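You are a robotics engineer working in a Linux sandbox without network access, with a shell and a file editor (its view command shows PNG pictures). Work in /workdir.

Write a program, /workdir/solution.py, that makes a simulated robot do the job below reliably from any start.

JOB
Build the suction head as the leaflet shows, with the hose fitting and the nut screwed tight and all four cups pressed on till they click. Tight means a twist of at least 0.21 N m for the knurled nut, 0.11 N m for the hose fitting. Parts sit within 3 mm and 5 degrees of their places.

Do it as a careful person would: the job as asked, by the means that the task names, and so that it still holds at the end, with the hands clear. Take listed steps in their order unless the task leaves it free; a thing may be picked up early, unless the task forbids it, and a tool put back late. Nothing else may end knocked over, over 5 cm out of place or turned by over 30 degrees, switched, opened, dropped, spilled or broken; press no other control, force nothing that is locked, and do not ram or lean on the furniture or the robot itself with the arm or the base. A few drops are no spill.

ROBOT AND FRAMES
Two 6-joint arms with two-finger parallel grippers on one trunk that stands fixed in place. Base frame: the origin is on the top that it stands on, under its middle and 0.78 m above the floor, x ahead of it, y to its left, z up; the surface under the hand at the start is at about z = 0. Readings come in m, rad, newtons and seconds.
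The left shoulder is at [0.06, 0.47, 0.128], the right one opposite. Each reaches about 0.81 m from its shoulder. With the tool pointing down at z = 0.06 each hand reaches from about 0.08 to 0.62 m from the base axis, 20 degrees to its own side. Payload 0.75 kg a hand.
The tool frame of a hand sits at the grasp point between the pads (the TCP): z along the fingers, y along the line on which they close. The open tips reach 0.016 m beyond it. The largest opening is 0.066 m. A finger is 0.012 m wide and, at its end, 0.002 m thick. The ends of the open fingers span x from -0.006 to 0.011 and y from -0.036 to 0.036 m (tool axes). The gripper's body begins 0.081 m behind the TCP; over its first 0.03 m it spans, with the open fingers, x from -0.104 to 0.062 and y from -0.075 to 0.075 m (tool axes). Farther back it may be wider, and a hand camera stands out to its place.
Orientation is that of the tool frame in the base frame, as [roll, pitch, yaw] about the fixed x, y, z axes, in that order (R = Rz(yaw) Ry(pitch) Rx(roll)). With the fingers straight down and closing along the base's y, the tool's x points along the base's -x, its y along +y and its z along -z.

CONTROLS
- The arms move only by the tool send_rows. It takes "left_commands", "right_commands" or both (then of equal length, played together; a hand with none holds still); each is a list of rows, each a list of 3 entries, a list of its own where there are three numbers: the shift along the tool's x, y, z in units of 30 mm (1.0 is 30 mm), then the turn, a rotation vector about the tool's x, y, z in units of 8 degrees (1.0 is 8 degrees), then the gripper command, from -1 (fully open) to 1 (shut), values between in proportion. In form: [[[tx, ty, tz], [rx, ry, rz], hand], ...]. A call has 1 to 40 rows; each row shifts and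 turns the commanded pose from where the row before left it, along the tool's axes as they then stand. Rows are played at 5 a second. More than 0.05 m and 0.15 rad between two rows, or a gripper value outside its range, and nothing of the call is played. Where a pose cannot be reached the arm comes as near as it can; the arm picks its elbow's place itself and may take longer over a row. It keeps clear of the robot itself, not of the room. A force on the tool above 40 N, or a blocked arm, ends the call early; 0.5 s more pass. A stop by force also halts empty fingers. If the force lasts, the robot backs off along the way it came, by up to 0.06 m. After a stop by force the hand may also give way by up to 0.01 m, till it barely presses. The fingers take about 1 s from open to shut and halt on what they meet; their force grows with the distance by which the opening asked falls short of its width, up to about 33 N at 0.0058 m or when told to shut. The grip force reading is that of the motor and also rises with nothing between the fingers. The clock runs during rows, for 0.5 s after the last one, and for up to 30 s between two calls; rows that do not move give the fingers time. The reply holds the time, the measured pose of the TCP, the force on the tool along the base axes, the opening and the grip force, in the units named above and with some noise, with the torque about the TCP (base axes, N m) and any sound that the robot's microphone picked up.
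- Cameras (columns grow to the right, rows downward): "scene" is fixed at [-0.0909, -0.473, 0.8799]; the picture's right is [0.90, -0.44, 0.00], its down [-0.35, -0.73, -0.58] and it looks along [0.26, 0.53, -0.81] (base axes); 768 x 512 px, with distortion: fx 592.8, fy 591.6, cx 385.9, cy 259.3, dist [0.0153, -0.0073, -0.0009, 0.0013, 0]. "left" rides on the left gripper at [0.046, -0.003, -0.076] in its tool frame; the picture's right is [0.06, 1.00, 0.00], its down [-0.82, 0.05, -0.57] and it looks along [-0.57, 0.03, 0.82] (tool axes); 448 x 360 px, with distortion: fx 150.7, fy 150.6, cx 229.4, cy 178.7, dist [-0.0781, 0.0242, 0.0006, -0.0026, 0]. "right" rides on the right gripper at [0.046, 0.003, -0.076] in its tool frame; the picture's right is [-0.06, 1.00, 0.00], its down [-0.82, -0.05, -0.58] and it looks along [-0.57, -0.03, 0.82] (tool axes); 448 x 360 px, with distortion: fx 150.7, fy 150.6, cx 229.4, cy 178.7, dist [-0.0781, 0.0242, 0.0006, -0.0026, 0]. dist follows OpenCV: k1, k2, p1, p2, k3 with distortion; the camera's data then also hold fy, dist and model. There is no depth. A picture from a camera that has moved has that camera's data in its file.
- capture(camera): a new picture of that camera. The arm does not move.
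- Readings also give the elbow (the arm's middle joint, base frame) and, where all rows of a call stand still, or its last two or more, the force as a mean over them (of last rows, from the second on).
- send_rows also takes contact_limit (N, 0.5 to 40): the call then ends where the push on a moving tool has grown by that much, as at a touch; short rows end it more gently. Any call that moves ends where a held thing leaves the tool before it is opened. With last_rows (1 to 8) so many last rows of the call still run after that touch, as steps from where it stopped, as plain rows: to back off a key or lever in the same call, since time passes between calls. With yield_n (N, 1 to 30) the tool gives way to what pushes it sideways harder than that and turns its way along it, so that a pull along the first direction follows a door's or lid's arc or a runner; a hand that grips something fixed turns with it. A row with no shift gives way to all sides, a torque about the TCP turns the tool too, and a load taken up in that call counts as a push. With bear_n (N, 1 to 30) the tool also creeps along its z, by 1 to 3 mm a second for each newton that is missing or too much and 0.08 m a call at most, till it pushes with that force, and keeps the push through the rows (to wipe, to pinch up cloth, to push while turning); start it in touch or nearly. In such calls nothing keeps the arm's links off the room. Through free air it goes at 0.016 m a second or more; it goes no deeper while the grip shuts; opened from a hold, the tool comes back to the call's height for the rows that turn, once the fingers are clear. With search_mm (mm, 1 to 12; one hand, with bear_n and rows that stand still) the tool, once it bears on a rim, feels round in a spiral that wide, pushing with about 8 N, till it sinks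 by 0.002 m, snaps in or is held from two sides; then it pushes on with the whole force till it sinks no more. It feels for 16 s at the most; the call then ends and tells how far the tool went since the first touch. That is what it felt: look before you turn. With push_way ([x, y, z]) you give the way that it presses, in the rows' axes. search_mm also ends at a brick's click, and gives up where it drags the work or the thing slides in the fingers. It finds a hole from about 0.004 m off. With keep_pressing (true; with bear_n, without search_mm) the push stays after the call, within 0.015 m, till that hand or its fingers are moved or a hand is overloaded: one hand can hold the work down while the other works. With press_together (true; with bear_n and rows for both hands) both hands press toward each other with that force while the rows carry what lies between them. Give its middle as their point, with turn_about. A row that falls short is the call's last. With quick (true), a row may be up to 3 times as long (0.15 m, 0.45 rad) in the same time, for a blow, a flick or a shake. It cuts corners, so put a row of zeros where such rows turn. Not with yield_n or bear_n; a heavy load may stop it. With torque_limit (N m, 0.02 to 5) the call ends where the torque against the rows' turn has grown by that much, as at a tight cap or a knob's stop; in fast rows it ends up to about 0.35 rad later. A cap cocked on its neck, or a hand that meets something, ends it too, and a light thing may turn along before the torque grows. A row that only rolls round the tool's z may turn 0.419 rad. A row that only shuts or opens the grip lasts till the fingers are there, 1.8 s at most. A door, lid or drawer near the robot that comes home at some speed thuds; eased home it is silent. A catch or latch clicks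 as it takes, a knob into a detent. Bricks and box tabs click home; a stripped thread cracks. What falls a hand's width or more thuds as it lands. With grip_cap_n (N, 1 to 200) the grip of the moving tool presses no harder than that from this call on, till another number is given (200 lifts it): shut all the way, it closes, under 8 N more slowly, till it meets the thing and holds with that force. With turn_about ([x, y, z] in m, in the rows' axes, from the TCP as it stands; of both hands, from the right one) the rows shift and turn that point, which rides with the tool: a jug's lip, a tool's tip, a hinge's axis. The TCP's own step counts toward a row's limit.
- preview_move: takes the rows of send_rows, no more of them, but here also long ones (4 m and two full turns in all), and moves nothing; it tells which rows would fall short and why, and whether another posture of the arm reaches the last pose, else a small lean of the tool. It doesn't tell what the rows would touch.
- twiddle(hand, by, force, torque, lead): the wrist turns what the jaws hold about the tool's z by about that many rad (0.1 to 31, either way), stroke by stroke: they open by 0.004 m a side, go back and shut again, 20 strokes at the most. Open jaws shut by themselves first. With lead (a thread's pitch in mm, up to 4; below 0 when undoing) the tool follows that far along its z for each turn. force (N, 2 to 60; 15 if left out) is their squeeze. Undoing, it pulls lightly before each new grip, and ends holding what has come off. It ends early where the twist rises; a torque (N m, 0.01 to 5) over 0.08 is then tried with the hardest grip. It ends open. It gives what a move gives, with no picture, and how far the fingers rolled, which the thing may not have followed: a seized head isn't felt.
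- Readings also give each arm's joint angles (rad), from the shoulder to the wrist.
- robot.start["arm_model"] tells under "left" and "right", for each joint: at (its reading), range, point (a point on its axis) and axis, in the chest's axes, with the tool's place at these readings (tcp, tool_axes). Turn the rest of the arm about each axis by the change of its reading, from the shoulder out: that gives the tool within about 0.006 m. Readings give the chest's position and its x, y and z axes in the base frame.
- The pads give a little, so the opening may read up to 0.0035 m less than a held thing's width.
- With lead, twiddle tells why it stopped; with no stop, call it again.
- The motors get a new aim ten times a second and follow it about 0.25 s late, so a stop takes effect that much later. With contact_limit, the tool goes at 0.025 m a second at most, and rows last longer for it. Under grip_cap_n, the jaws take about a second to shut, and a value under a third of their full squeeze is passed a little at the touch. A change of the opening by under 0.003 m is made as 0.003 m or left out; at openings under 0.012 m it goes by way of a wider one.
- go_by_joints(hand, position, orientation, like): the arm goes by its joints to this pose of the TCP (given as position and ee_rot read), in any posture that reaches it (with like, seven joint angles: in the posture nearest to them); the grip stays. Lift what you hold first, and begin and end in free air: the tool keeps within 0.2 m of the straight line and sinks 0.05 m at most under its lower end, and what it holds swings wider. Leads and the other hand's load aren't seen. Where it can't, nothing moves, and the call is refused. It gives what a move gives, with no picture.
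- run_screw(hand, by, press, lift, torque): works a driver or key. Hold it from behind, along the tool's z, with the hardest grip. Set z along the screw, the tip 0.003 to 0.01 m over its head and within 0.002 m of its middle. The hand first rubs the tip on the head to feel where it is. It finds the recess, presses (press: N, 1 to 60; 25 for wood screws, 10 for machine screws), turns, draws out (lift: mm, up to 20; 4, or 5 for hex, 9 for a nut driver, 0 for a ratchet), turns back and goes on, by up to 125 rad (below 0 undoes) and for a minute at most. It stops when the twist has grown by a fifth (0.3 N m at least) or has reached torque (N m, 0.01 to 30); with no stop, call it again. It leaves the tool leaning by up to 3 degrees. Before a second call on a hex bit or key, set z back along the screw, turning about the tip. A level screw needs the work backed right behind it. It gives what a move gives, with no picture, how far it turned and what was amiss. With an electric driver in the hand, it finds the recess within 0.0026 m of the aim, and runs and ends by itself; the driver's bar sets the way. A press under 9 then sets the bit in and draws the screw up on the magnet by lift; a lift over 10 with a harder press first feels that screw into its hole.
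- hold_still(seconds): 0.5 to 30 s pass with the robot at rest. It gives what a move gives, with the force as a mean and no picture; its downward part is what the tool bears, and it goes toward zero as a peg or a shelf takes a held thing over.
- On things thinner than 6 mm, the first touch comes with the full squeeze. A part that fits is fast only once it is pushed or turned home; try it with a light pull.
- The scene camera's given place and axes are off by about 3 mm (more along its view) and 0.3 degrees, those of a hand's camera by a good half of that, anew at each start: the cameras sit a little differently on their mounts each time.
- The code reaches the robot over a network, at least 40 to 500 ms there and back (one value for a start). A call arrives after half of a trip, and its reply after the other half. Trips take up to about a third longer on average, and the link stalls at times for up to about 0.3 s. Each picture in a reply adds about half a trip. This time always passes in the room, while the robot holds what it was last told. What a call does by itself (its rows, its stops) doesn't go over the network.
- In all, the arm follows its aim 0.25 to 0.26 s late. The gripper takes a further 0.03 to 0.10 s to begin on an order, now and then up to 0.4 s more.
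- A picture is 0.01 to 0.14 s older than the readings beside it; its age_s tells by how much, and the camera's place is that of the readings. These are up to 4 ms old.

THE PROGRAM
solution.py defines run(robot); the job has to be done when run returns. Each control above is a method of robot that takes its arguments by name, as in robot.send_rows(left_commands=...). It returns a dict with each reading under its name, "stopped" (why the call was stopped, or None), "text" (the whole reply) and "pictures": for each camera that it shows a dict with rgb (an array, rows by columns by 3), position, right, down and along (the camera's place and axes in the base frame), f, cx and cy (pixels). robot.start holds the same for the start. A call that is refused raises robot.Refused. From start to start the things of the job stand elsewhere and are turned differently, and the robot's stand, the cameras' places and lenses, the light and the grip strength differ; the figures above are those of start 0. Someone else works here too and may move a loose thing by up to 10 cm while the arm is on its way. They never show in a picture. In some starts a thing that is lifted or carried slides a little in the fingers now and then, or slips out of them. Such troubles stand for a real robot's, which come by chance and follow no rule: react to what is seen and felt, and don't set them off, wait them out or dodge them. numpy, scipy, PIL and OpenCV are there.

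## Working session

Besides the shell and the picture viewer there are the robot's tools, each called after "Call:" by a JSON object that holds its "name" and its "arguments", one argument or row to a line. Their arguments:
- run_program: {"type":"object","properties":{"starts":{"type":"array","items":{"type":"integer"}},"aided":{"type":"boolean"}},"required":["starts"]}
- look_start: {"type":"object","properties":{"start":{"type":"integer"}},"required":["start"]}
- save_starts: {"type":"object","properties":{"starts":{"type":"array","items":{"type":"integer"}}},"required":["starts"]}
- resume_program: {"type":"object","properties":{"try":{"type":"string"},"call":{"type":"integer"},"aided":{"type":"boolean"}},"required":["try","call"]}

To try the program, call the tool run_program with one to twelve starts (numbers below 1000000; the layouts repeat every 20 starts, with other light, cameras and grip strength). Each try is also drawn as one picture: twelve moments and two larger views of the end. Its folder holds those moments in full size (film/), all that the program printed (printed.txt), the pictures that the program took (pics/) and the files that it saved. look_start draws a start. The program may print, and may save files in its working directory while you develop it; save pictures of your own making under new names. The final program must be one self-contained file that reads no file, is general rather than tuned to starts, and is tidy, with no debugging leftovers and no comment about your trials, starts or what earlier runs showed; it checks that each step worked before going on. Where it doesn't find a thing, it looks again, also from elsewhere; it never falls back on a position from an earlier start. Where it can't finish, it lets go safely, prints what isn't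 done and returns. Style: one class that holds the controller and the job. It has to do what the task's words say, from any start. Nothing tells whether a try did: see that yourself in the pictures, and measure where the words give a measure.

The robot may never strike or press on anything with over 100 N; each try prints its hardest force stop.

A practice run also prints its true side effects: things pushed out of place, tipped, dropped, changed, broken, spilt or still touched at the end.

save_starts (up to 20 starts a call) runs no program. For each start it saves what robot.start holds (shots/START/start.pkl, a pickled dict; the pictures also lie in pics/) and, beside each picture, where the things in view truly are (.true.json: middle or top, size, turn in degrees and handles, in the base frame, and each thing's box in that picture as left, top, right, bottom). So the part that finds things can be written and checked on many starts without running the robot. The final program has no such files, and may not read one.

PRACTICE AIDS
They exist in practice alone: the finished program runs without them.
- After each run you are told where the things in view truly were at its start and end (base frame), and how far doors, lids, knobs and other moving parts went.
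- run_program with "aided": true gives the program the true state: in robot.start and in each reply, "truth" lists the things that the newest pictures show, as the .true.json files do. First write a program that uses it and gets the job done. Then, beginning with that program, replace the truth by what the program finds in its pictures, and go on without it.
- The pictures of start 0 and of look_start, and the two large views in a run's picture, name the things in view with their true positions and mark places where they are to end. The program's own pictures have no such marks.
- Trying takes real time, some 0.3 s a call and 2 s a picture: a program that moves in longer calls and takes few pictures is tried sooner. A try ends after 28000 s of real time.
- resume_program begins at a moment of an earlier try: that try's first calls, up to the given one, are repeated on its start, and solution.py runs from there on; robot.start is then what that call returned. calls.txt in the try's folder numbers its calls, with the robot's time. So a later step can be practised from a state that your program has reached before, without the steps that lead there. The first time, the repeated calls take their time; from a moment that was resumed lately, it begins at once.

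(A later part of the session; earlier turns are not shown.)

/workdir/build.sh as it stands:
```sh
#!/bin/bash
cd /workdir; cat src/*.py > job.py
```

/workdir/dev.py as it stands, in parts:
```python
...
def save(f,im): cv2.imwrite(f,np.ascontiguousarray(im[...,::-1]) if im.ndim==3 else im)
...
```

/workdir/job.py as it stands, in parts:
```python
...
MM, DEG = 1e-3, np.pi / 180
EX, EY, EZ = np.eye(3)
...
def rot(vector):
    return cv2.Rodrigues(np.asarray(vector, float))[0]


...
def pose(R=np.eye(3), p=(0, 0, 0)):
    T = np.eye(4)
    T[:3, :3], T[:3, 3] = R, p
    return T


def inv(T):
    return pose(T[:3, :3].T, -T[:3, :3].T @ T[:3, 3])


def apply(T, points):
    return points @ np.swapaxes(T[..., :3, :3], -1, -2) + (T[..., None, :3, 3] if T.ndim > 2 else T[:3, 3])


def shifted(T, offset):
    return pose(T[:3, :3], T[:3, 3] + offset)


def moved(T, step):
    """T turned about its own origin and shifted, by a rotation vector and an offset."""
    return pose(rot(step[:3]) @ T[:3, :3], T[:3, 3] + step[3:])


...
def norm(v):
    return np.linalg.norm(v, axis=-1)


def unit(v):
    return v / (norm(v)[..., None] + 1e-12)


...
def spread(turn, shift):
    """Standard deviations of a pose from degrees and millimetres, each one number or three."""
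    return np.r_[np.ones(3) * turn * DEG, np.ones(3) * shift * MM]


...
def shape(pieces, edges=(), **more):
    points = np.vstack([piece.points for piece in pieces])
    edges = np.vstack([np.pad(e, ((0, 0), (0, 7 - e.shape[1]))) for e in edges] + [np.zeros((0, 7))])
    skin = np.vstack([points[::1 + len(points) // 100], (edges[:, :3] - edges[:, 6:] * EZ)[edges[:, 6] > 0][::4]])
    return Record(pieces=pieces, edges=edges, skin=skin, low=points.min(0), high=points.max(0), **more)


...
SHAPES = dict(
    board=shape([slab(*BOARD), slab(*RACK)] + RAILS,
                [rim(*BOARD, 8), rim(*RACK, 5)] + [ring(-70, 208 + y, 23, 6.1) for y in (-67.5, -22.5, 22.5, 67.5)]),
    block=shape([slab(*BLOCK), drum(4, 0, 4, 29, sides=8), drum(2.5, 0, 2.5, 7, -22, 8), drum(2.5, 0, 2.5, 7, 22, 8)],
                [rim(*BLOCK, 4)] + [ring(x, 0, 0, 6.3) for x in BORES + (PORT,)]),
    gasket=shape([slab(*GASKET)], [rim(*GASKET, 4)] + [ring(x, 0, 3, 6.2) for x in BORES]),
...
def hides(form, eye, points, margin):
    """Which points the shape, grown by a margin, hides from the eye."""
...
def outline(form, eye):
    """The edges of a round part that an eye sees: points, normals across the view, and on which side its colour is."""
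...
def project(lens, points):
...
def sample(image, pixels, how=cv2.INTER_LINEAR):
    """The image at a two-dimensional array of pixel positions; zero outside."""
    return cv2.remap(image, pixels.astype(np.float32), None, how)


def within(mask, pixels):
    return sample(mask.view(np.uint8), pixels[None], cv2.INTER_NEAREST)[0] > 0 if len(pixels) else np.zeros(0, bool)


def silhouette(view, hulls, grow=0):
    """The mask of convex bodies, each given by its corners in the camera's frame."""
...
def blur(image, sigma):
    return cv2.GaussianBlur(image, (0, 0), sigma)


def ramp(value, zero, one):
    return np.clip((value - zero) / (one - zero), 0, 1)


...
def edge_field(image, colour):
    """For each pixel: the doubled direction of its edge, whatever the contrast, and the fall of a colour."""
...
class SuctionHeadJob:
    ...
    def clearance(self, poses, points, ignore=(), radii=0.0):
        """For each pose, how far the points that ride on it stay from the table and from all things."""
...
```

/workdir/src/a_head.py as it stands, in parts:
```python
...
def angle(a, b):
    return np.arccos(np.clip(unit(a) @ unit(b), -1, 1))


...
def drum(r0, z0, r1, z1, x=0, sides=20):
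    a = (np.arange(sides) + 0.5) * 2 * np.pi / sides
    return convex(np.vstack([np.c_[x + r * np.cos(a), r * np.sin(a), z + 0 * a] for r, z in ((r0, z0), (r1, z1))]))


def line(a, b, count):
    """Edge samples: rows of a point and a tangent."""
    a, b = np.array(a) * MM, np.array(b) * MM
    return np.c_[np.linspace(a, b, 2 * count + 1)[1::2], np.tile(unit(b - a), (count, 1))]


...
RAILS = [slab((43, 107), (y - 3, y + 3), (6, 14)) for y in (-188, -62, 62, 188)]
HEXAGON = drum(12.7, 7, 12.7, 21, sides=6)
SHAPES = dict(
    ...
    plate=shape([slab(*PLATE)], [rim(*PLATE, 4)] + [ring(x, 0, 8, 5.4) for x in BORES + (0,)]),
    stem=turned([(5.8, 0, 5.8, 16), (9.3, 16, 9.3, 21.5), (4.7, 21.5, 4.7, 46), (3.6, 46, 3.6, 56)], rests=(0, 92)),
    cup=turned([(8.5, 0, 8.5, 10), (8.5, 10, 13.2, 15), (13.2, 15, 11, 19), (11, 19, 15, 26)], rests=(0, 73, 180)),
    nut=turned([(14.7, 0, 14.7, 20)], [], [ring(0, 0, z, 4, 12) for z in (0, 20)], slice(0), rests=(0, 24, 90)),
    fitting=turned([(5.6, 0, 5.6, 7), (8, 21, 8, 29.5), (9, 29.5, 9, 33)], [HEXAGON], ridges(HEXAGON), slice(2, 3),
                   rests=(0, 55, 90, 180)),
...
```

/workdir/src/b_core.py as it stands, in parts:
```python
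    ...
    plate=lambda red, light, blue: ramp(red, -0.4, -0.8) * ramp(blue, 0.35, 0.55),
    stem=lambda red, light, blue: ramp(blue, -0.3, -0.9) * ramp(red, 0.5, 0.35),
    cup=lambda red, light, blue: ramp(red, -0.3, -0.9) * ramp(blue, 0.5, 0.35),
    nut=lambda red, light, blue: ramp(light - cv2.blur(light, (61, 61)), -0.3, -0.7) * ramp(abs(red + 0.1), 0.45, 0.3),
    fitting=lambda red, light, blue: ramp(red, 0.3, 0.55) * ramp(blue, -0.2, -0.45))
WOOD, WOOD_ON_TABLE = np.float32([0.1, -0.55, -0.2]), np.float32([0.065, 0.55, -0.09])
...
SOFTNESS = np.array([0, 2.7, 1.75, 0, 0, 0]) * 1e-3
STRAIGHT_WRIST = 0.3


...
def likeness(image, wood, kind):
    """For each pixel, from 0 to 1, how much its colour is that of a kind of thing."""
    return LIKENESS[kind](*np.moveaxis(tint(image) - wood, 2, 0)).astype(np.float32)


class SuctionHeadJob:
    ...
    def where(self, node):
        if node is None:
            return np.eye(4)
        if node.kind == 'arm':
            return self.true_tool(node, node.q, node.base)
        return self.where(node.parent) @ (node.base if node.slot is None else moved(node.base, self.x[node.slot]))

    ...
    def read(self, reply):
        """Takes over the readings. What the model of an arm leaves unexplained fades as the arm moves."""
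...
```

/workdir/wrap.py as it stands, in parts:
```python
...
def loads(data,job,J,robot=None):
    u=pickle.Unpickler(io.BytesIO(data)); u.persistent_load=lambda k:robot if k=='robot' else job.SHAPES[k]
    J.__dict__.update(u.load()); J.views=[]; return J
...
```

View /workdir/v/a.png

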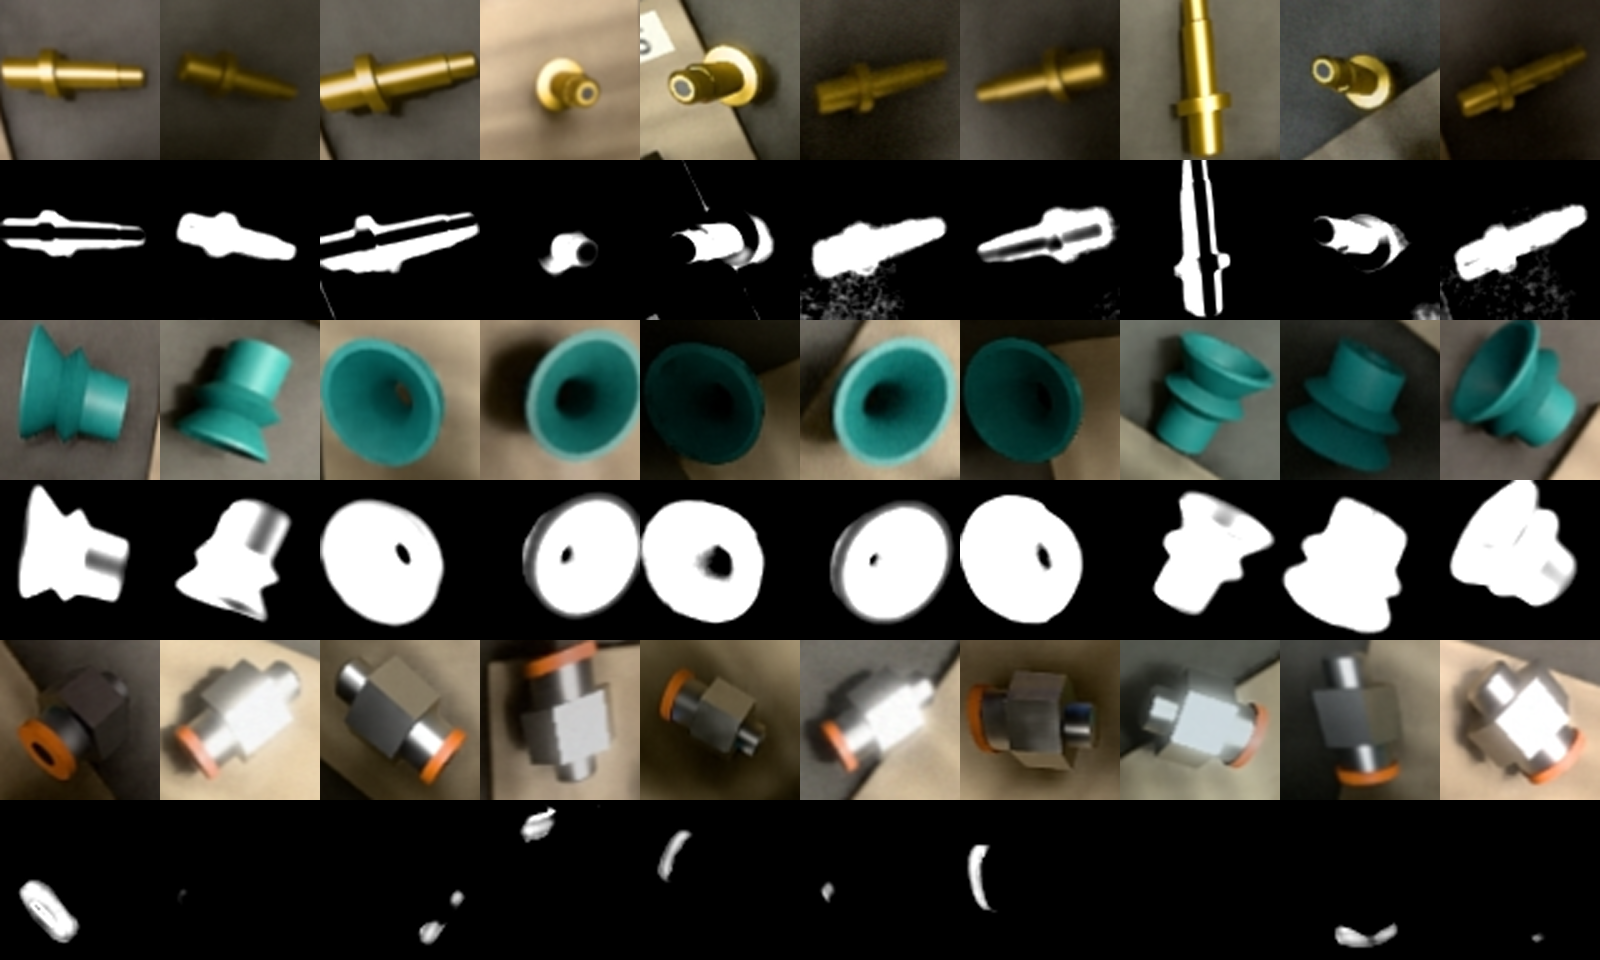

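```bash
cd /workdir; python3 - <<'EOF'
p='/workdir/src/b_core.py'; s=open(p).read()
s=s.replace("ramp(blue, -0.3, -0.9) * ramp(red, 0.5, 0.35)","ramp(blue - 0.15 * light, -0.12, -0.6) * ramp(red + 0.2 * blue, 0.15, 0.05)")
s=s.replace("ramp(red, 0.3, 0.55) * ramp(blue, -0.2, -0.45))","ramp(red + 0.2 * blue + 0.05 * light, 0.1, 0.35))")
s=s.replace("ramp(red, -0.3, -0.9) * ramp(blue, 0.5, 0.35)","ramp(red, -0.25, -0.7) * ramp(blue, 0.5, 0.35)")
open(p,'w').write(s)
EOF
cat > src/c_parts.py <<'EOF'

    # ------------------------------------------------------------ finding the small parts

    def patches(self, views, kind, point, ignore=()):
        """The surroundings of a point in those views that show it, the nearest first."""
        result = []
        for view in views:
            C = self.where(self.board) @ view.eye
            local = apply(inv(C), point)
            pixel = project(view.lens, local)
            half = int(12 + 70 * MM * view.lens.fx / max(local[2], 0.05))
            low = np.maximum(np.round(pixel).astype(int) - half, 0)
            crop = np.s_[low[1]:low[1] + 2 * half, low[0]:low[0] + 2 * half]
            if local[2] > 0.04 and within(view.clear, pixel + [[0, 0], [-6, 0], [6, 0], [0, -6]]).any():
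                image, clear = view.image[crop], view.clear[crop]
                lens = Record(**{**vars(view.lens), 'cx': view.lens.cx - low[0], 'cy': view.lens.cy - low[1]})
                others = [(t.shape, inv(self.where(t))) for t in self.things if t not in ignore]
                others = [(form, back) for form, back in others
                          if hides(form, apply(back, C[:3, 3]), apply(back, point + AROUND), 4 * MM).any()]
                result.append(Record(back=inv(C), eye=C[:3, 3], lens=lens, clear=clear, others=others, image=image,
                                     scale=view.lens.fx / norm(local), fields={},
                                     field=edge_field(image, likeness(image, view.wood, kind)) * clear[..., None]))
        return sorted(result, key=lambda patch: -patch.scale)[:5]

    @staticmethod
    def evidence(patch, form, T, poses, sigma):
        """How many pixels of edge a patch shows where a part would have them, for poses near T; and of how many."""
        points, normals, side = outline(form, apply(inv(T), patch.eye))
        world = apply(T, points)
        pixels = project(patch.lens, apply(patch.back, world))
        seen = within(patch.clear, pixels)
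        for other, back in patch.others:
            seen &= ~hides(other, apply(back, patch.eye), apply(back, world), -0.5 * MM)
        if not seen.any():
            return np.zeros(len(poses)), 0
        points, normals, side, pixels = points[seen], normals[seen], side[seen], pixels[seen]
        tangents = np.cross(unit(apply(inv(T), patch.eye) - points), normals)
        along = (project(patch.lens, apply(patch.back @ T, points + 0.1 * MM * tangents)) - pixels) * 25
        nx, ny = (unit(along)[:, ::-1] * [-1, 1]).T
        weights = norm(along)[:, None] * np.c_[nx * nx - ny * ny, 2 * nx * ny, side * nx, side * ny]
        if sigma not in patch.fields:
            patch.fields[sigma] = blur(patch.field, sigma) if sigma else patch.field
        found = sample(patch.fields[sigma], project(patch.lens, apply(patch.back @ poses, points)))
        return np.einsum('npc,pc->n', found, weights), norm(along) @ (1 + abs(side))

    def match(self, patches, form, T, sigma, rounds, ignore=None):
        """Searches round a pose for the one that fits best; sigma is given in the part's own axes.

        Unless ignore is None the part has to rest on something. Gives the evidence, its share and the pose.
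        """
        chance = np.random.default_rng(0)
        middle = (form.low + form.high) / 2
        root = sigma if sigma.ndim > 1 else np.diag(sigma)
        mean, cover, best = np.zeros(6), np.eye(6), T
        for width in rounds + (None,):
            tries = chance.multivariate_normal(mean, cover, 160) if width is not None else mean[None]
            steps = tries @ root.T
            poses = np.tile(np.eye(4), (len(tries), 1, 1))
            poses[:, :3, :3] = Rotation.from_rotvec(steps[:, :3]).as_matrix() @ T[:3, :3]
            poses[:, :3, 3] = apply(T, middle) + steps[:, 3:] - poses[:, :3, :3] @ middle
            found = [self.evidence(patch, form, best, poses, width and round(width * MM * patch.scale, 1)) for patch in patches]
            total = sum(f[1] for f in found) + 1e-9
            merit = sum(f[0] for f in found) - 0.003 * total * (tries ** 2).sum(1)
            if ignore is not None:
                merit -= 0.015 * total * np.maximum(abs(self.clearance(poses, form.skin, ignore)) / MM - 1, 0)
            if width is None:
                return merit[0] - 0.15 * total, merit[0] / total, poses[0]
            elite = tries[np.argsort(-merit)[:16]]
            mean, cover = elite[:8].mean(0), 0.15 * cover + np.cov(elite.T) + 0.01 ** 2 * np.eye(6)
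            step = root @ mean
            best = moved(T @ pose(p=middle), step) @ pose(p=-middle)

    def fit_part(self, views, kind, point, ignore, guess=None, reach=5.0):
        """The pose of a part whose colour is seen at a point, out of all ways in which it can stand or lie."""
        form = SHAPES[kind]
        patches = self.patches(views, kind, point, ignore)
        middle = (form.coloured.low + form.coloured.high) / 2
        starts = [] if guess is None else [guess]
        for tilt in form.rests:
            for yaw in range(0, 360, 30) if tilt % 180 else (0, 30) if kind == 'fitting' else (0,):
                T = pose(rot(EZ * yaw * DEG) @ rot(EY * tilt * DEG))
                starts.append(self.dropped(form, shifted(T, point - apply(T, middle)), ignore))
        tries = []
        for T in starts:
            upright = abs(T[2, 2]) > 0.9999
            sigma = spread([0, 0, 10] if upright else 10, [reach, reach, 3])
            tries.append((self.match(patches[:3], form, T, sigma, (3, 2), ignore), upright))
        results = []
        for (_, _, T), upright in sorted(tries, key=lambda t: -t[0][0] * (1 + t[1]))[:4]:
            sigma = spread([0, 0, 10] if upright else 7, 2)
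            merit, share, T = self.match(patches, form, T, sigma, (1.5, 1.5, 1, 0, 0, 0), ignore)
            results.append((merit * (1.12 if upright else 1), share, T))
        return max(results, key=lambda result: result[0])

    def dropped(self, form, T, ignore):
        """A pose raised or lowered till the part rests on what is under it."""
        poses = np.array([shifted(T, EZ * (z - apply(T, form.skin)[:, 2].min())) for z in np.arange(0, 0.08, MM)])
        return poses[np.argmax(self.clearance(poses, form.skin, ignore) > -0.3 * MM)]

    def spots(self, views, kind, known):
        """Places where the views agree on the colour of a kind of part, apart from the known things."""
        axes = np.arange(0.0, 0.62, 4 * MM), np.arange(-0.56, 0.56, 4 * MM)
        heights = (0.012, 0.022, 0.034, 0.05)
        grid = np.stack(np.meshgrid(*axes, heights), -1).reshape(len(axes[1]), -1, 3)
        found, count = 0, 1.0
        for view in views:
            back = inv(self.where(self.board) @ view.eye)
            local = apply(back, grid)
            pixels = np.where(local[..., 2:] > 0.03, project(view.lens, local), -9)
            hulls = [apply(back @ self.where(t), p.points) for t in known for p in t.shape.pieces]
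            valid = (view.clear & ~silhouette(view, hulls, 2)).astype(np.float32)
            colour = likeness(view.image, view.wood, kind) * valid
            found += sample(blur(cv2.dilate(colour, np.ones((3, 3))), 1), pixels)
            count += sample(valid, pixels)
        volume = blur((found / count).reshape(len(axes[1]), len(axes[0]), -1), 1.5 if kind in ('cup', 'nut') else 0.8)
        volume -= 2 * blur(volume, 8) * (kind == 'nut')
        best = volume.max(2)
        rows, columns = np.nonzero((best == cv2.dilate(best, np.ones((9, 9)))) & (best > 0.04))
        order = np.argsort(-best[rows, columns])
        return [(np.array([axes[0][c], axes[1][r], heights[volume[r, c].argmax()]]), best[r, c])
                for r, c in zip(rows[order], columns[order])]
EOF
python3 - <<'EOF'
p='/workdir/src/b_core.py'; s=open(p).read()
s=s.replace("STRAIGHT_WRIST = 0.3","STRAIGHT_WRIST = 0.3\nAROUND = np.vstack([np.zeros(3), np.eye(3), -np.eye(3)]) * 15 * MM")
open(p,'w').write(s)
EOF
./build.sh
cat > t9.py <<'EOF'
from job import *
import job,dev,time,sys,glob,pickle,wrap
np.set_printoptions(precision=2,suppress=True,linewidth=170)
KIND={'cup stem':'stem','bellows cup':'cup','knurled nut':'nut','hose fitting':'fitting'}
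def load(f):
    d,V,parts,B=pickle.load(open(f,'rb')); J=wrap.loads(d,job,object.__new__(SuctionHeadJob))
    for v in V: v.image=v.image.astype(np.float32)/255
    for t in parts: t['kind']=KIND[t['name']]
    for t in parts+[v.look for v in V if v.look]: t['p']=apply(J.where(J.board),np.array(t['centre'])-B)
    return J,V,parts
if __name__=='__main__':
  for f in sorted(glob.glob('v/ds_*.pkl')):
    J,V,parts=load(f); out=[]; t0=time.time()
    for kind in ('stem','cup','nut','fitting'):
        known=[t for t in J.things if t.kind in('backdrop','trunk','foot')]+dict(nut=J.slabs[1:],fitting=[J.gasket],cup=[],stem=[])[kind]
        S=J.spots(V[:11],kind,known); P=[t['p'] for t in parts if t['kind']==kind]
        out.append(' '.join('%.2f%s'%(m,'*' if min(norm((p-q)[:2]) for q in P)<.02 else '') for p,m in S[:len(P)+2]))
    print(f[-6:-4],' | '.join(out),round(time.time()-t0,1))
EOF
python3 t9.py
```

```text
21 0.84* 0.82* 0.80* 0.77* 0.23 0.20 | 0.84* 0.82* 0.81* 0.80* 0.22 0.16 | 0.58* 0.41 0.37 | 0.72* 0.41 0.36 0.6
22 0.73* 0.69* 0.67* 0.33* 0.26 0.21 | 0.88* 0.87* 0.84* 0.83* 0.33 0.32 | 0.49 0.44* 0.33 | 0.53 0.48 0.46 0.5
24 0.89* 0.84* 0.76* 0.58 0.17 0.17 | 0.88* 0.85* 0.78* 0.77* 0.28 0.27 | 0.32* 0.30 0.28 | 0.42* 0.12 0.12 0.5
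25 1.19* 0.85* 0.82* 0.78* 0.33 0.32 | 0.82* 0.80* 0.76* 0.68* 0.13 0.13 | 0.47* 0.41 0.35 | 0.20 0.16 0.12* 0.5
26 0.91* 0.84* 0.78* 0.62* 0.29 0.21 | 1.10* 0.86* 0.80* 0.73* 0.30 0.26 | 0.41 0.37* 0.37 | 0.33* 0.09 0.5
28 0.94* 0.88* 0.76* 0.63* 0.18 0.17 | 0.85* 0.82* 0.80* 0.77* 0.29 0.29 | 0.48* 0.46 0.34 | 0.22* 0.08 0.05 0.4
29 0.88* 0.85* 0.74* 0.72* 0.26 0.25 | 0.85* 0.82* 0.82* 0.80* 0.23 0.22 | 0.52* 0.42 0.38 | 0.47 0.46 0.42 0.4
30 0.89* 0.84* 0.81* 0.77* 0.26 0.25 | 0.88* 0.87* 0.83* 0.79* 0.25 0.23 | 0.45 0.44 0.42* | 0.69* 0.13 0.4
32 0.87* 0.86* 0.85* 0.74* 0.14 0.08 | 0.80* 0.79* 0.77* 0.77* 0.29 0.28 | 0.49* 0.39 0.32 | 0.24* 0.4
33 0.91* 0.82* 0.72* 0.63* 0.16 0.15 | 0.90* 0.88* 0.83* 0.81* 0.31 0.28 | 0.43* 0.32 0.30 | 0.53* 0.10 0.05 0.4
```

```bash
cd /workdir; cat > t10.py <<'EOF'
from t9 import *
def draw(J,v,kind,T,w=40,s=2):
    form=SHAPES[kind]; C=J.where(J.board)@v.eye; pts,_,side=outline(form,apply(inv(T),C[:3,3])); u=project(v.lens,apply(inv(C)@T,pts)); c=np.round(u.mean(0))
    im=dev.big((255*cv2.getRectSubPix(v.image,(2*w+1,2*w+1),tuple(c))**.7).astype(np.uint8),s).copy()
    for p,k in zip(u,side): cv2.circle(im,tuple(np.round(((p-c+w+.5)*s-.5)).astype(int)),0,(255,0,255) if k else (0,255,0),-1)
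    return im
if __name__=='__main__':
  ims=[]
  for f in sorted(glob.glob('v/ds_*.pkl')):
    J,V,parts=load(f); out=[]; t0=time.time()
    for t in parts:
        if t['kind'] not in sys.argv[1:]: continue
        L=[v for v in V if v.look and v.look['centre']==t['centre']]; form=SHAPES[t['kind']]
        known=[u for u in J.things if u.kind in('backdrop','trunk','foot')]+dict(nut=J.slabs[1:],fitting=[J.gasket],cup=[],stem=[])[t['kind']]
        S=J.spots(V[:11],t['kind'],known); p=min(S,key=lambda s:norm(s[0]-t['p']))[0]
        m,sh,T=J.fit_part(V[:11],t['kind'],p,()); e=(apply(T,(form.low+form.high)/2)-t['p'])*1000
        m2,sh2,T2=J.fit_part(L,t['kind'],apply(T,(form.coloured.low+form.coloured.high)/2),(),T); e2=(apply(T2,(form.low+form.high)/2)-t['p'])*1000
        out.append('%s %d: %.2f %d %.1f > %.2f %d %.1f'%(t['kind'][0],t['tilt'],sh,angle(T[:3,2],EZ)/DEG,norm(e),sh2,angle(T2[:3,2],EZ)/DEG,norm(e2)))
        if t['tilt']>10 or t['kind']=='nut' or norm(e2)>1.5: ims+=[draw(J,v,t['kind'],T2) for v in L]
    print(f[-6:-4],' | '.join(out),round(time.time()-t0,1))
  dev.save('v/a.png',dev.grid(ims[:60],10))
EOF
python3 t10.py fitting nut
```

```text
21 n 0: 0.46 14 3.3 > 0.48 0 0.5 | f 53: 0.38 53 0.5 > 0.44 51 0.5 3.7
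22 n 25: 0.48 16 1.3 > 0.54 20 1.5 | f 90: 0.25 88 1.3 > 0.37 91 1.1 3.8
24 n 0: 0.50 0 0.3 > 0.55 0 0.6 | f 90: 0.30 91 0.7 > 0.38 91 0.5 4.2
25 n 0: 0.49 0 2.3 > 0.54 0 2.2 | f 90: 0.18 101 4.7 > 0.38 90 2.2 4.3
26 n 24: 0.52 19 1.8 > 0.53 23 0.6 | f 90: 0.31 93 0.8 > 0.39 91 0.6 4.0
28 n 0: 0.46 0 1.5 > 0.52 0 1.4 | f 90: 0.17 81 3.4 > 0.31 91 1.6 3.6
29 n 0: 0.46 0 1.0 > 0.53 0 0.5 | f 90: 0.22 90 1.0 > 0.39 93 1.1 4.3
30 n 0: 0.46 0 2.2 > 0.49 0 0.9 | f 90: 0.39 86 1.1 > 0.34 91 0.8 4.0
32 n 0: 0.50 0 1.5 > 0.50 0 1.0 | f 90: 0.15 87 1.1 > 0.34 90 0.9 3.9
33 n 0: 0.51 0 1.9 > 0.57 0 0.5 | f 90: 0.28 91 0.6 > 0.35 92 0.6 3.9
```

View /workdir/v/a.png

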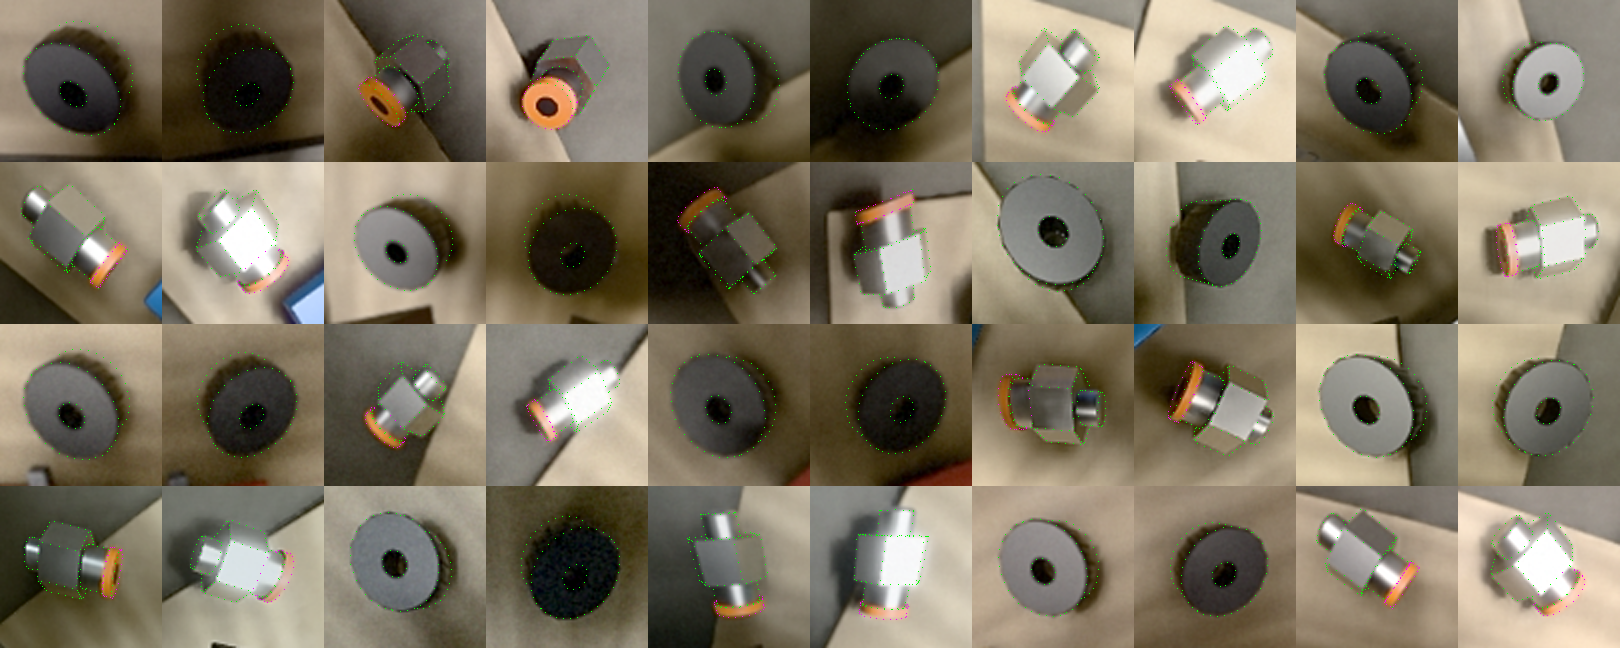

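```bash
cd /workdir; python3 t10.py stem cup
```

```text
21 s 0: 0.49 0 1.2 > 0.42 0 0.8 | s 99: 0.54 102 1.6 > 0.44 99 2.8 | s 0: 0.55 0 0.8 > 0.52 0 1.0 | s 0: 0.55 0 1.0 > 0.46 0 2.4 | c 0: 0.77 0 0.6 > 0.71 0 0.4 | c 0: 0.65 0 1.4 > 0.68 0 0.5 | c 0: 0.61 0 2.4 > 0.57 0 1.2 | c 72: 0.56 72 0.8 > 0.56 74 0.9 12.4
22 s 0: 0.48 0 4.8 > 0.46 0 0.3 | s 99: 0.64 103 2.3 > 0.40 99 0.9 | s 0: 0.46 0 1.7 > 0.48 0 0.5 | s 99: 0.32 99 1.6 > 0.53 98 0.8 | c 0: 0.63 0 1.5 > 0.66 0 1.9 | c 0: 0.59 0 1.6 > 0.65 0 0.9 | c 0: 0.67 0 2.0 > 0.70 0 1.2 | c 73: 0.45 75 0.8 > 0.53 76 2.0 12.3
24 s 99: 0.35 74 18.0 > 0.27 81 18.1 | s 5: 0.42 0 1.0 > 0.33 0 0.9 | s 0: 0.53 0 1.0 > 0.50 0 0.4 | s 99: 0.40 99 0.6 > 0.53 98 0.7 | c 0: 0.66 0 0.7 > 0.70 0 0.5 | c 0: 0.69 0 0.8 > 0.76 0 0.7 | c 0: 0.79 0 0.7 > 0.72 0 0.8 | c 0: 0.69 0 1.2 > 0.42 0 0.6 13.4
25 s 0: 0.32 0 8.0 > 0.31 0 4.4 | s 0: 0.47 0 2.9 > 0.38 0 3.1 | s 0: 0.37 0 3.3 > 0.50 0 2.5 | s 0: 0.54 0 3.1 > 0.43 0 3.1 | c 0: 0.56 0 1.5 > 0.81 0 2.0 | c 0: 0.68 0 2.3 > 0.88 0 2.8 | c 0: 0.42 0 1.2 > 0.68 0 2.6 | c 0: 0.54 0 2.7 > 0.89 0 3.7 13.1
26 s 0: 0.49 0 1.2 > 0.52 0 0.7 | s 0: 0.46 0 0.5 > 0.47 0 1.1 | s 0: 0.56 0 1.3 > 0.50 0 0.8 | s 0: 0.58 0 1.0 > 0.48 0 0.6 | c 0: 0.53 0 2.8 > 0.58 0 0.9 | c 0: 0.59 0 1.1 > 0.70 0 0.6 | c 0: 0.66 0 0.7 > 0.68 0 0.6 | c 0: 0.65 68 10.7 > 0.68 0 1.0 13.4
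28 s 99: 0.39 100 2.1 > 0.46 98 1.4 | s 0: 0.48 0 1.5 > 0.41 0 1.0 | s 0: 0.47 0 2.6 > 0.55 0 1.3 | s 0: 0.44 0 1.0 > 0.44 0 0.7 | c 0: 0.55 0 2.7 > 0.63 0 0.5 | c 0: 0.57 0 5.7 > 0.70 0 0.4 | c 0: 0.61 0 1.3 > 0.71 0 0.6 | c 0: 0.60 0 2.3 > 0.64 0 0.9 12.9
29 s 0: 0.48 0 1.1 > 0.42 0 0.8 | s 99: 0.17 89 4.3 > 0.37 99 0.5 | s 0: 0.36 0 1.2 > 0.38 0 1.1 | s 0: 0.49 0 0.7 > 0.50 0 1.0 | c 0: 0.65 0 1.1 > 0.86 0 0.7 | c 0: 0.59 0 2.3 > 0.72 0 1.1 | c 0: 0.65 0 1.4 > 0.80 0 0.5 | c 0: 0.77 0 0.8 > 0.80 0 0.5 13.4
30 s 99: 0.41 99 0.7 > 0.51 98 0.7 | s 0: 0.52 0 0.3 > 0.48 0 0.5 | s 0: 0.54 0 1.0 > 0.42 0 1.2 | s 0: 0.56 0 0.8 > 0.50 0 0.7 | c 71: 0.55 70 0.6 > 0.64 69 0.8 | c 0: 0.66 0 0.6 > 0.64 0 0.6 | c 0: 0.68 0 0.4 > 0.69 0 0.6 | c 0: 0.65 0 1.7 > 0.69 0 0.6 13.7
32 s 0: 0.49 0 1.1 > 0.53 0 0.6 | s 0: 0.46 0 0.8 > 0.47 0 0.6 | s 0: 0.42 0 0.6 > 0.46 0 0.2 | s 0: 0.54 0 1.0 > 0.47 0 0.6 | c 0: 0.58 0 6.2 > 0.69 0 0.5 | c 0: 0.66 0 0.7 > 0.70 0 0.7 | c 0: 0.65 0 1.4 > 0.63 0 0.9 | c 83: 0.56 60 9.8 > 0.38 79 1.1 13.4
33 s 0: 0.51 0 0.5 > 0.52 0 0.8 | s 0: 0.52 0 1.2 > 0.37 0 5.3 | s 99: 0.49 102 0.6 > 0.49 96 1.1 | s 0: 0.46 0 0.9 > 0.46 0 0.7 | c 0: 0.60 0 0.8 > 0.54 0 1.7 | c 74: 0.56 78 1.0 > 0.56 76 1.3 | c 73: 0.54 75 1.2 > 0.52 72 0.4 | c 0: 0.67 0 1.2 > 0.71 0 0.2 12.9
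```

View /workdir/v/a.png

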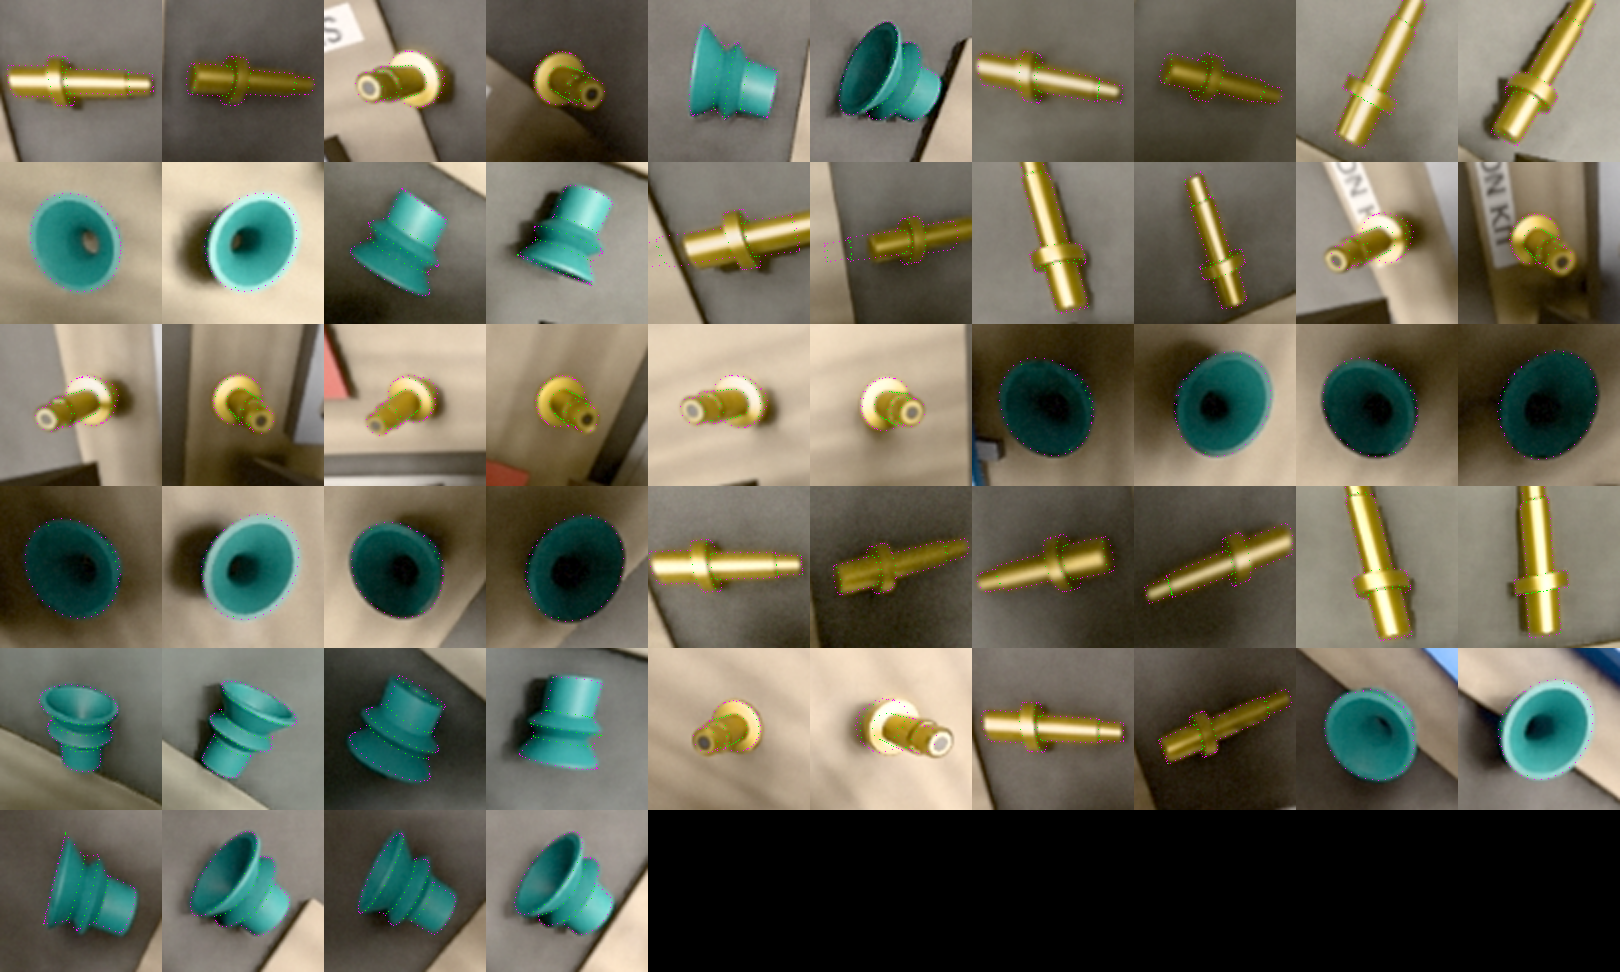

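```bash
cd /workdir; cat > t11.py <<'EOF'
from t10 import *
acc={}
for f in sorted(glob.glob('v/ds_*.pkl')):
    J,V,parts=load(f)
    for t in parts:
        if t['tilt']<60: continue
        L=[v for v in V if v.look and v.look['centre']==t['centre']]; k=t['kind']; form=SHAPES[k]
        p=t['p']
        if k=='fitting': p=min(J.spots(L,k,[J.gasket,J.backdrop]),key=lambda s:norm(s[0]-t['p']))[0]
        m,sh,T=J.fit_part(L,k,p,())
        for v in L:
            C=J.where(J.board)@v.eye; e=apply(inv(T),C[:3,3]); d=unit(e-(form.low+form.high)/2)
            if abs(d[2])>.3: continue
            side=unit(np.cross(EZ,e)); z,r=np.meshgrid(np.arange(-6,62,.1),np.arange(-18,18,.1))
            u=project(v.lens,apply(inv(C)@T,(z[...,None]*EZ+r[...,None]*side)*MM)); im=sample(v.image,u,cv2.INTER_CUBIC)
            acc.setdefault(k,[]).append((abs(d[2]),im/np.percentile(im,98)))
ims=[]
for k,A in acc.items():
    A.sort(key=lambda a:a[0]); print(k,[round(a[0],2) for a in A])
    for im in (np.mean([a[1] for a in A[:5]],0),A[0][1]):
        im=(np.clip(im,0,1)**.7*255).astype(np.uint8).copy()
        for r0,z0,r1,z1 in SHAPES[k].profile:
            for s in(1,-1): cv2.line(im,(int(z0*10+60),int(180+s*r0*10)),(int(z1*10+60),int(180+s*r1*10)),(255,0,255))
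        for z in range(0,60,5): cv2.line(im,(z*10+60,0),(z*10+60,12 if z%10 else 25),(255,255,255))
        ims.append(im)
dev.save('v/a.png',dev.grid(ims,2))
EOF
python3 t11.py
```

```text
stem [np.float64(0.09), np.float64(0.1), np.float64(0.11), np.float64(0.12), np.float64(0.12), np.float64(0.15), np.float64(0.17), np.float64(0.19), np.float64(0.21), np.float64(0.26), np.float64(0.26), np.float64(0.28)]
cup [np.float64(0.05), np.float64(0.11), np.float64(0.11), np.float64(0.11), np.float64(0.15), np.float64(0.28)]
fitting [np.float64(0.08), np.float64(0.09), np.float64(0.12), np.float64(0.15), np.float64(0.16), np.float64(0.16), np.float64(0.19), np.float64(0.19), np.float64(0.21), np.float64(0.26), np.float64(0.26), np.float64(0.27), np.float64(0.3)]
```

View /workdir/v/a.png

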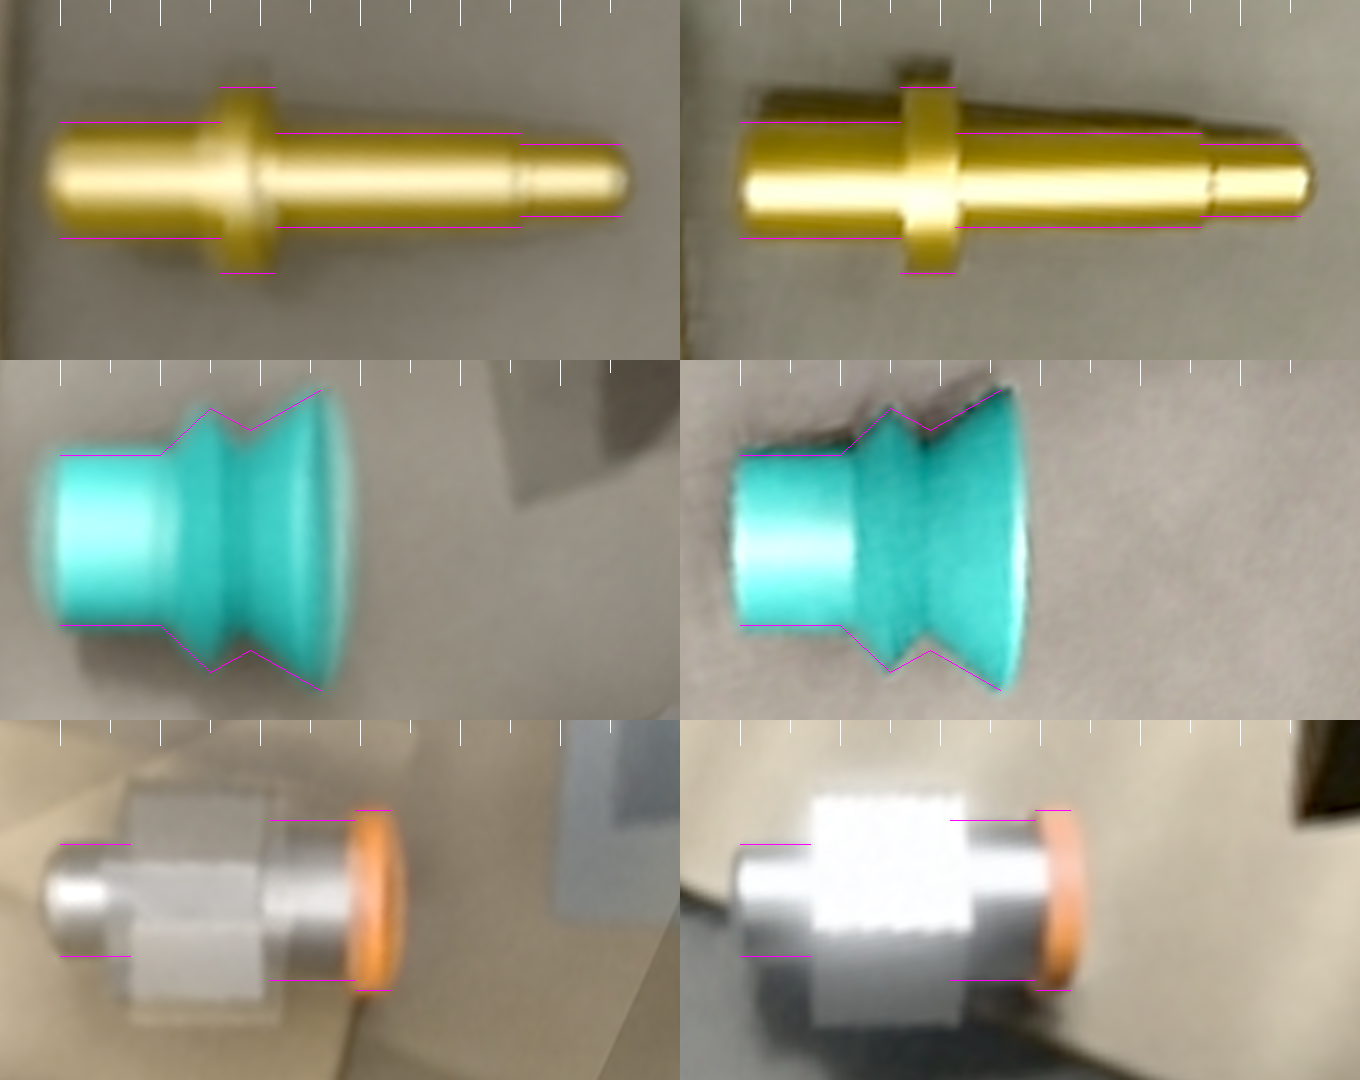

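```bash
cd /workdir; python3 - <<'EOF'
p='/workdir/src/a_head.py'; s=open(p).read()
s=s.replace("(9.3, 16, 9.3, 21.5), (4.7, 21.5, 4.7, 46), (3.6, 46, 3.6, 56)]","(9.3, 16, 9.3, 21), (4.9, 21, 4.9, 46), (3.7, 46, 3.7, 56)]")
s=s.replace("[(8.5, 0, 8.5, 10), (8.5, 10, 13.2, 15), (13.2, 15, 11, 19), (11, 19, 15, 26)]","[(8.7, 0, 8.7, 11), (8.7, 11, 13.2, 15), (13.2, 15, 10.2, 18.5), (10.2, 18.5, 15, 26)]")
s=s.replace("(8, 21, 8, 29.5), (9, 29.5, 9, 33)","(8, 22, 8, 30), (9, 30, 9, 33)").replace("drum(12.7, 7, 12.7, 21, sides=6)","drum(12.7, 7, 12.7, 21.7, sides=6)")
open(p,'w').write(s)
p='/workdir/src/c_parts.py'; s=open(p).read()
old=s[s.index("        starts = [] if guess"):s.index("    def spots(")]
s=s.replace(old,'''        starts = [] if guess is None else [guess]
        for tilt in form.rests:
            for yaw in range(0, 360, 30) if tilt % 180 else (0, 30) if kind == 'fitting' else (0,):
                T = pose(rot(EZ * yaw * DEG) @ rot(EY * tilt * DEG))
                starts.append(self.dropped(form, shifted(T, point - apply(T, middle)), ignore))
        tries = []
        for T in starts:
            upright = abs(T[2, 2]) > 0.9999
            sigma = spread([0, 0, 10] if upright else 10, [reach, reach, 3])
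            tries.append((self.match(patches[:3], form, T, sigma, (3, 2), ignore), upright))
        results = []
        for (_, _, T), upright in sorted(tries, key=lambda t: -t[0][0] * (1 + t[1]))[:4]:
            if upright:
                T, sigma = self.dropped(form, T, ignore), spread([0, 0, 10], [2, 2, 0])
            else:
                sigma = spread(7, 3)
            merit, share, T = self.match(patches, form, T, sigma, (2, 1.5, 1, 0, 0, 0), ignore)
            results.append((merit * (1.12 if upright else 1), share, T))
        return max(results, key=lambda result: result[0])

    def dropped(self, form, T, ignore):
        """A pose raised or lowered till the part rests on what is under it."""
        poses = np.array([shifted(T, EZ * (z - apply(T, form.skin)[:, 2].min())) for z in np.arange(0, 0.08, MM)])
        poses = poses[self.clearance(poses, form.skin * [0.5, 0.5, 1] if abs(T[2, 2]) > 0.9999 else form.skin, ignore) > -0.3 * MM]
        return poses[0] if len(poses) else T

''')
s=s.replace("1.5 if kind in ('cup', 'nut') else 0.8)","0.8 if kind == 'fitting' else 1.5)")
s=s.replace("""        return [(np.array([axes[0][c], axes[1][r], heights[volume[r, c].argmax()]]), best[r, c])
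                for r, c in zip(rows[order], columns[order])]
""","""        cells, result = np.stack(np.meshgrid(*axes), -1), []
        for r, c in zip(rows[order][:12], columns[order][:12]):
            level = volume[r, c].argmax()
            labels = cv2.connectedComponents((volume[..., level] > 0.4 * best[r, c]).view(np.uint8))[1]
            blob = (labels == labels[r, c]) & (norm(cells - cells[r, c]) < 1.1 * SHAPES[kind].high[2])
            result.append((np.r_[np.average(cells[blob], 0, best[blob]), heights[level]], best[r, c]))
        return result
""")
open(p,'w').write(s)
EOF
./build.sh; python3 t10.py stem cup | sed 's/[0-9]\.[0-9][0-9] //g'
```

```text
21 s 0: 0 0.7 > 0 0.6 | s 99: 101 1.0 > 99 2.7 | s 0: 0 5.8 > 0 6.4 | s 0: 0 1.0 > 0 2.0 | c 0: 38 6.9 > 36 7.0 | c 0: 0 6.8 > 35 6.9 | c 0: 50 9.5 > 28 6.4 | c 72: 72 0.9 > 74 1.0 12.4
22 s 0: 0 6.2 > 0 6.5 | s 99: 104 3.3 > 99 0.9 | s 0: 0 6.1 > 0 6.7 | s 99: 98 1.7 > 98 0.8 | c 0: 42 6.9 > 23 4.7 | c 0: 52 8.8 > 17 2.9 | c 0: 0 6.1 > 37 7.0 | c 73: 74 0.8 > 74 1.9 12.1
24 s 99: 104 1.0 > 100 1.1 | s 5: 0 6.4 > 0 6.3 | s 0: 0 6.1 > 0 6.5 | s 99: 99 0.5 > 98 0.4 | c 0: 0 0.8 > 0 0.6 | c 0: 0 0.6 > 0 0.7 | c 0: 38 7.0 > 0 0.9 | c 0: 44 7.2 > 33 6.4 12.2
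25 s 0: 0 8.6 > 0 6.8 | s 0: 0 6.4 > 0 7.0 | s 0: 0 6.8 > 0 7.1 | s 0: 0 8.6 > 0 7.8 | c 0: 55 7.7 > 20 2.2 | c 0: 0 6.4 > 40 6.6 | c 0: 64 8.4 > 38 5.2 | c 0: 0 6.7 > 41 8.3 12.6
26 s 0: 0 6.3 > 0 6.2 | s 0: 0 0.8 > 0 1.0 | s 0: 0 6.6 > 0 7.0 | s 0: 0 6.2 > 0 6.6 | c 0: 66 13.8 > 39 7.5 | c 0: 45 8.0 > 35 7.1 | c 0: 50 8.7 > 36 7.4 | c 0: 68 10.6 > 0 0.7 12.9
28 s 99: 100 1.9 > 100 1.5 | s 0: 0 6.2 > 0 6.2 | s 0: 0 6.3 > 0 6.4 | s 0: 0 6.0 > 0 6.8 | c 0: 0 9.0 > 37 7.4 | c 0: 0 6.9 > 38 7.5 | c 0: 0 6.1 > 39 6.6 | c 0: 51 10.8 > 37 7.8 12.9
29 s 0: 0 5.9 > 0 6.1 | s 99: 98 7.8 > 99 0.4 | s 0: 0 0.5 > 0 0.5 | s 0: 0 6.2 > 0 6.6 | c 0: 47 7.3 > 18 3.7 | c 0: 0 11.4 > 0 6.2 | c 0: 38 8.0 > 14 2.6 | c 0: 43 7.2 > 14 2.1 12.4
30 s 99: 99 0.6 > 98 0.7 | s 0: 0 0.2 > 0 0.5 | s 0: 0 6.1 > 0 6.2 | s 0: 0 6.1 > 0 6.0 | c 71: 70 0.5 > 69 0.6 | c 0: 54 8.4 > 32 5.8 | c 0: 42 6.9 > 38 7.0 | c 0: 0 10.1 > 0 6.1 12.2
32 s 0: 0 6.5 > 0 6.4 | s 0: 0 6.6 > 0 6.5 | s 0: 0 0.4 > 0 0.2 | s 0: 0 6.2 > 0 6.6 | c 0: 0 6.0 > 0 5.9 | c 0: 0 6.2 > 40 7.0 | c 0: 0 6.6 > 0 5.9 | c 83: 61 9.7 > 82 4.0 11.5
33 s 0: 0 6.3 > 0 6.9 | s 0: 0 6.1 > 0 6.6 | s 99: 102 0.6 > 98 0.9 | s 0: 0 6.9 > 0 7.3 | c 0: 0 0.7 > 0 1.5 | c 74: 75 0.9 > 75 1.4 | c 73: 74 1.0 > 73 0.7 | c 0: 0 0.6 > 0 0.6 11.7
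```

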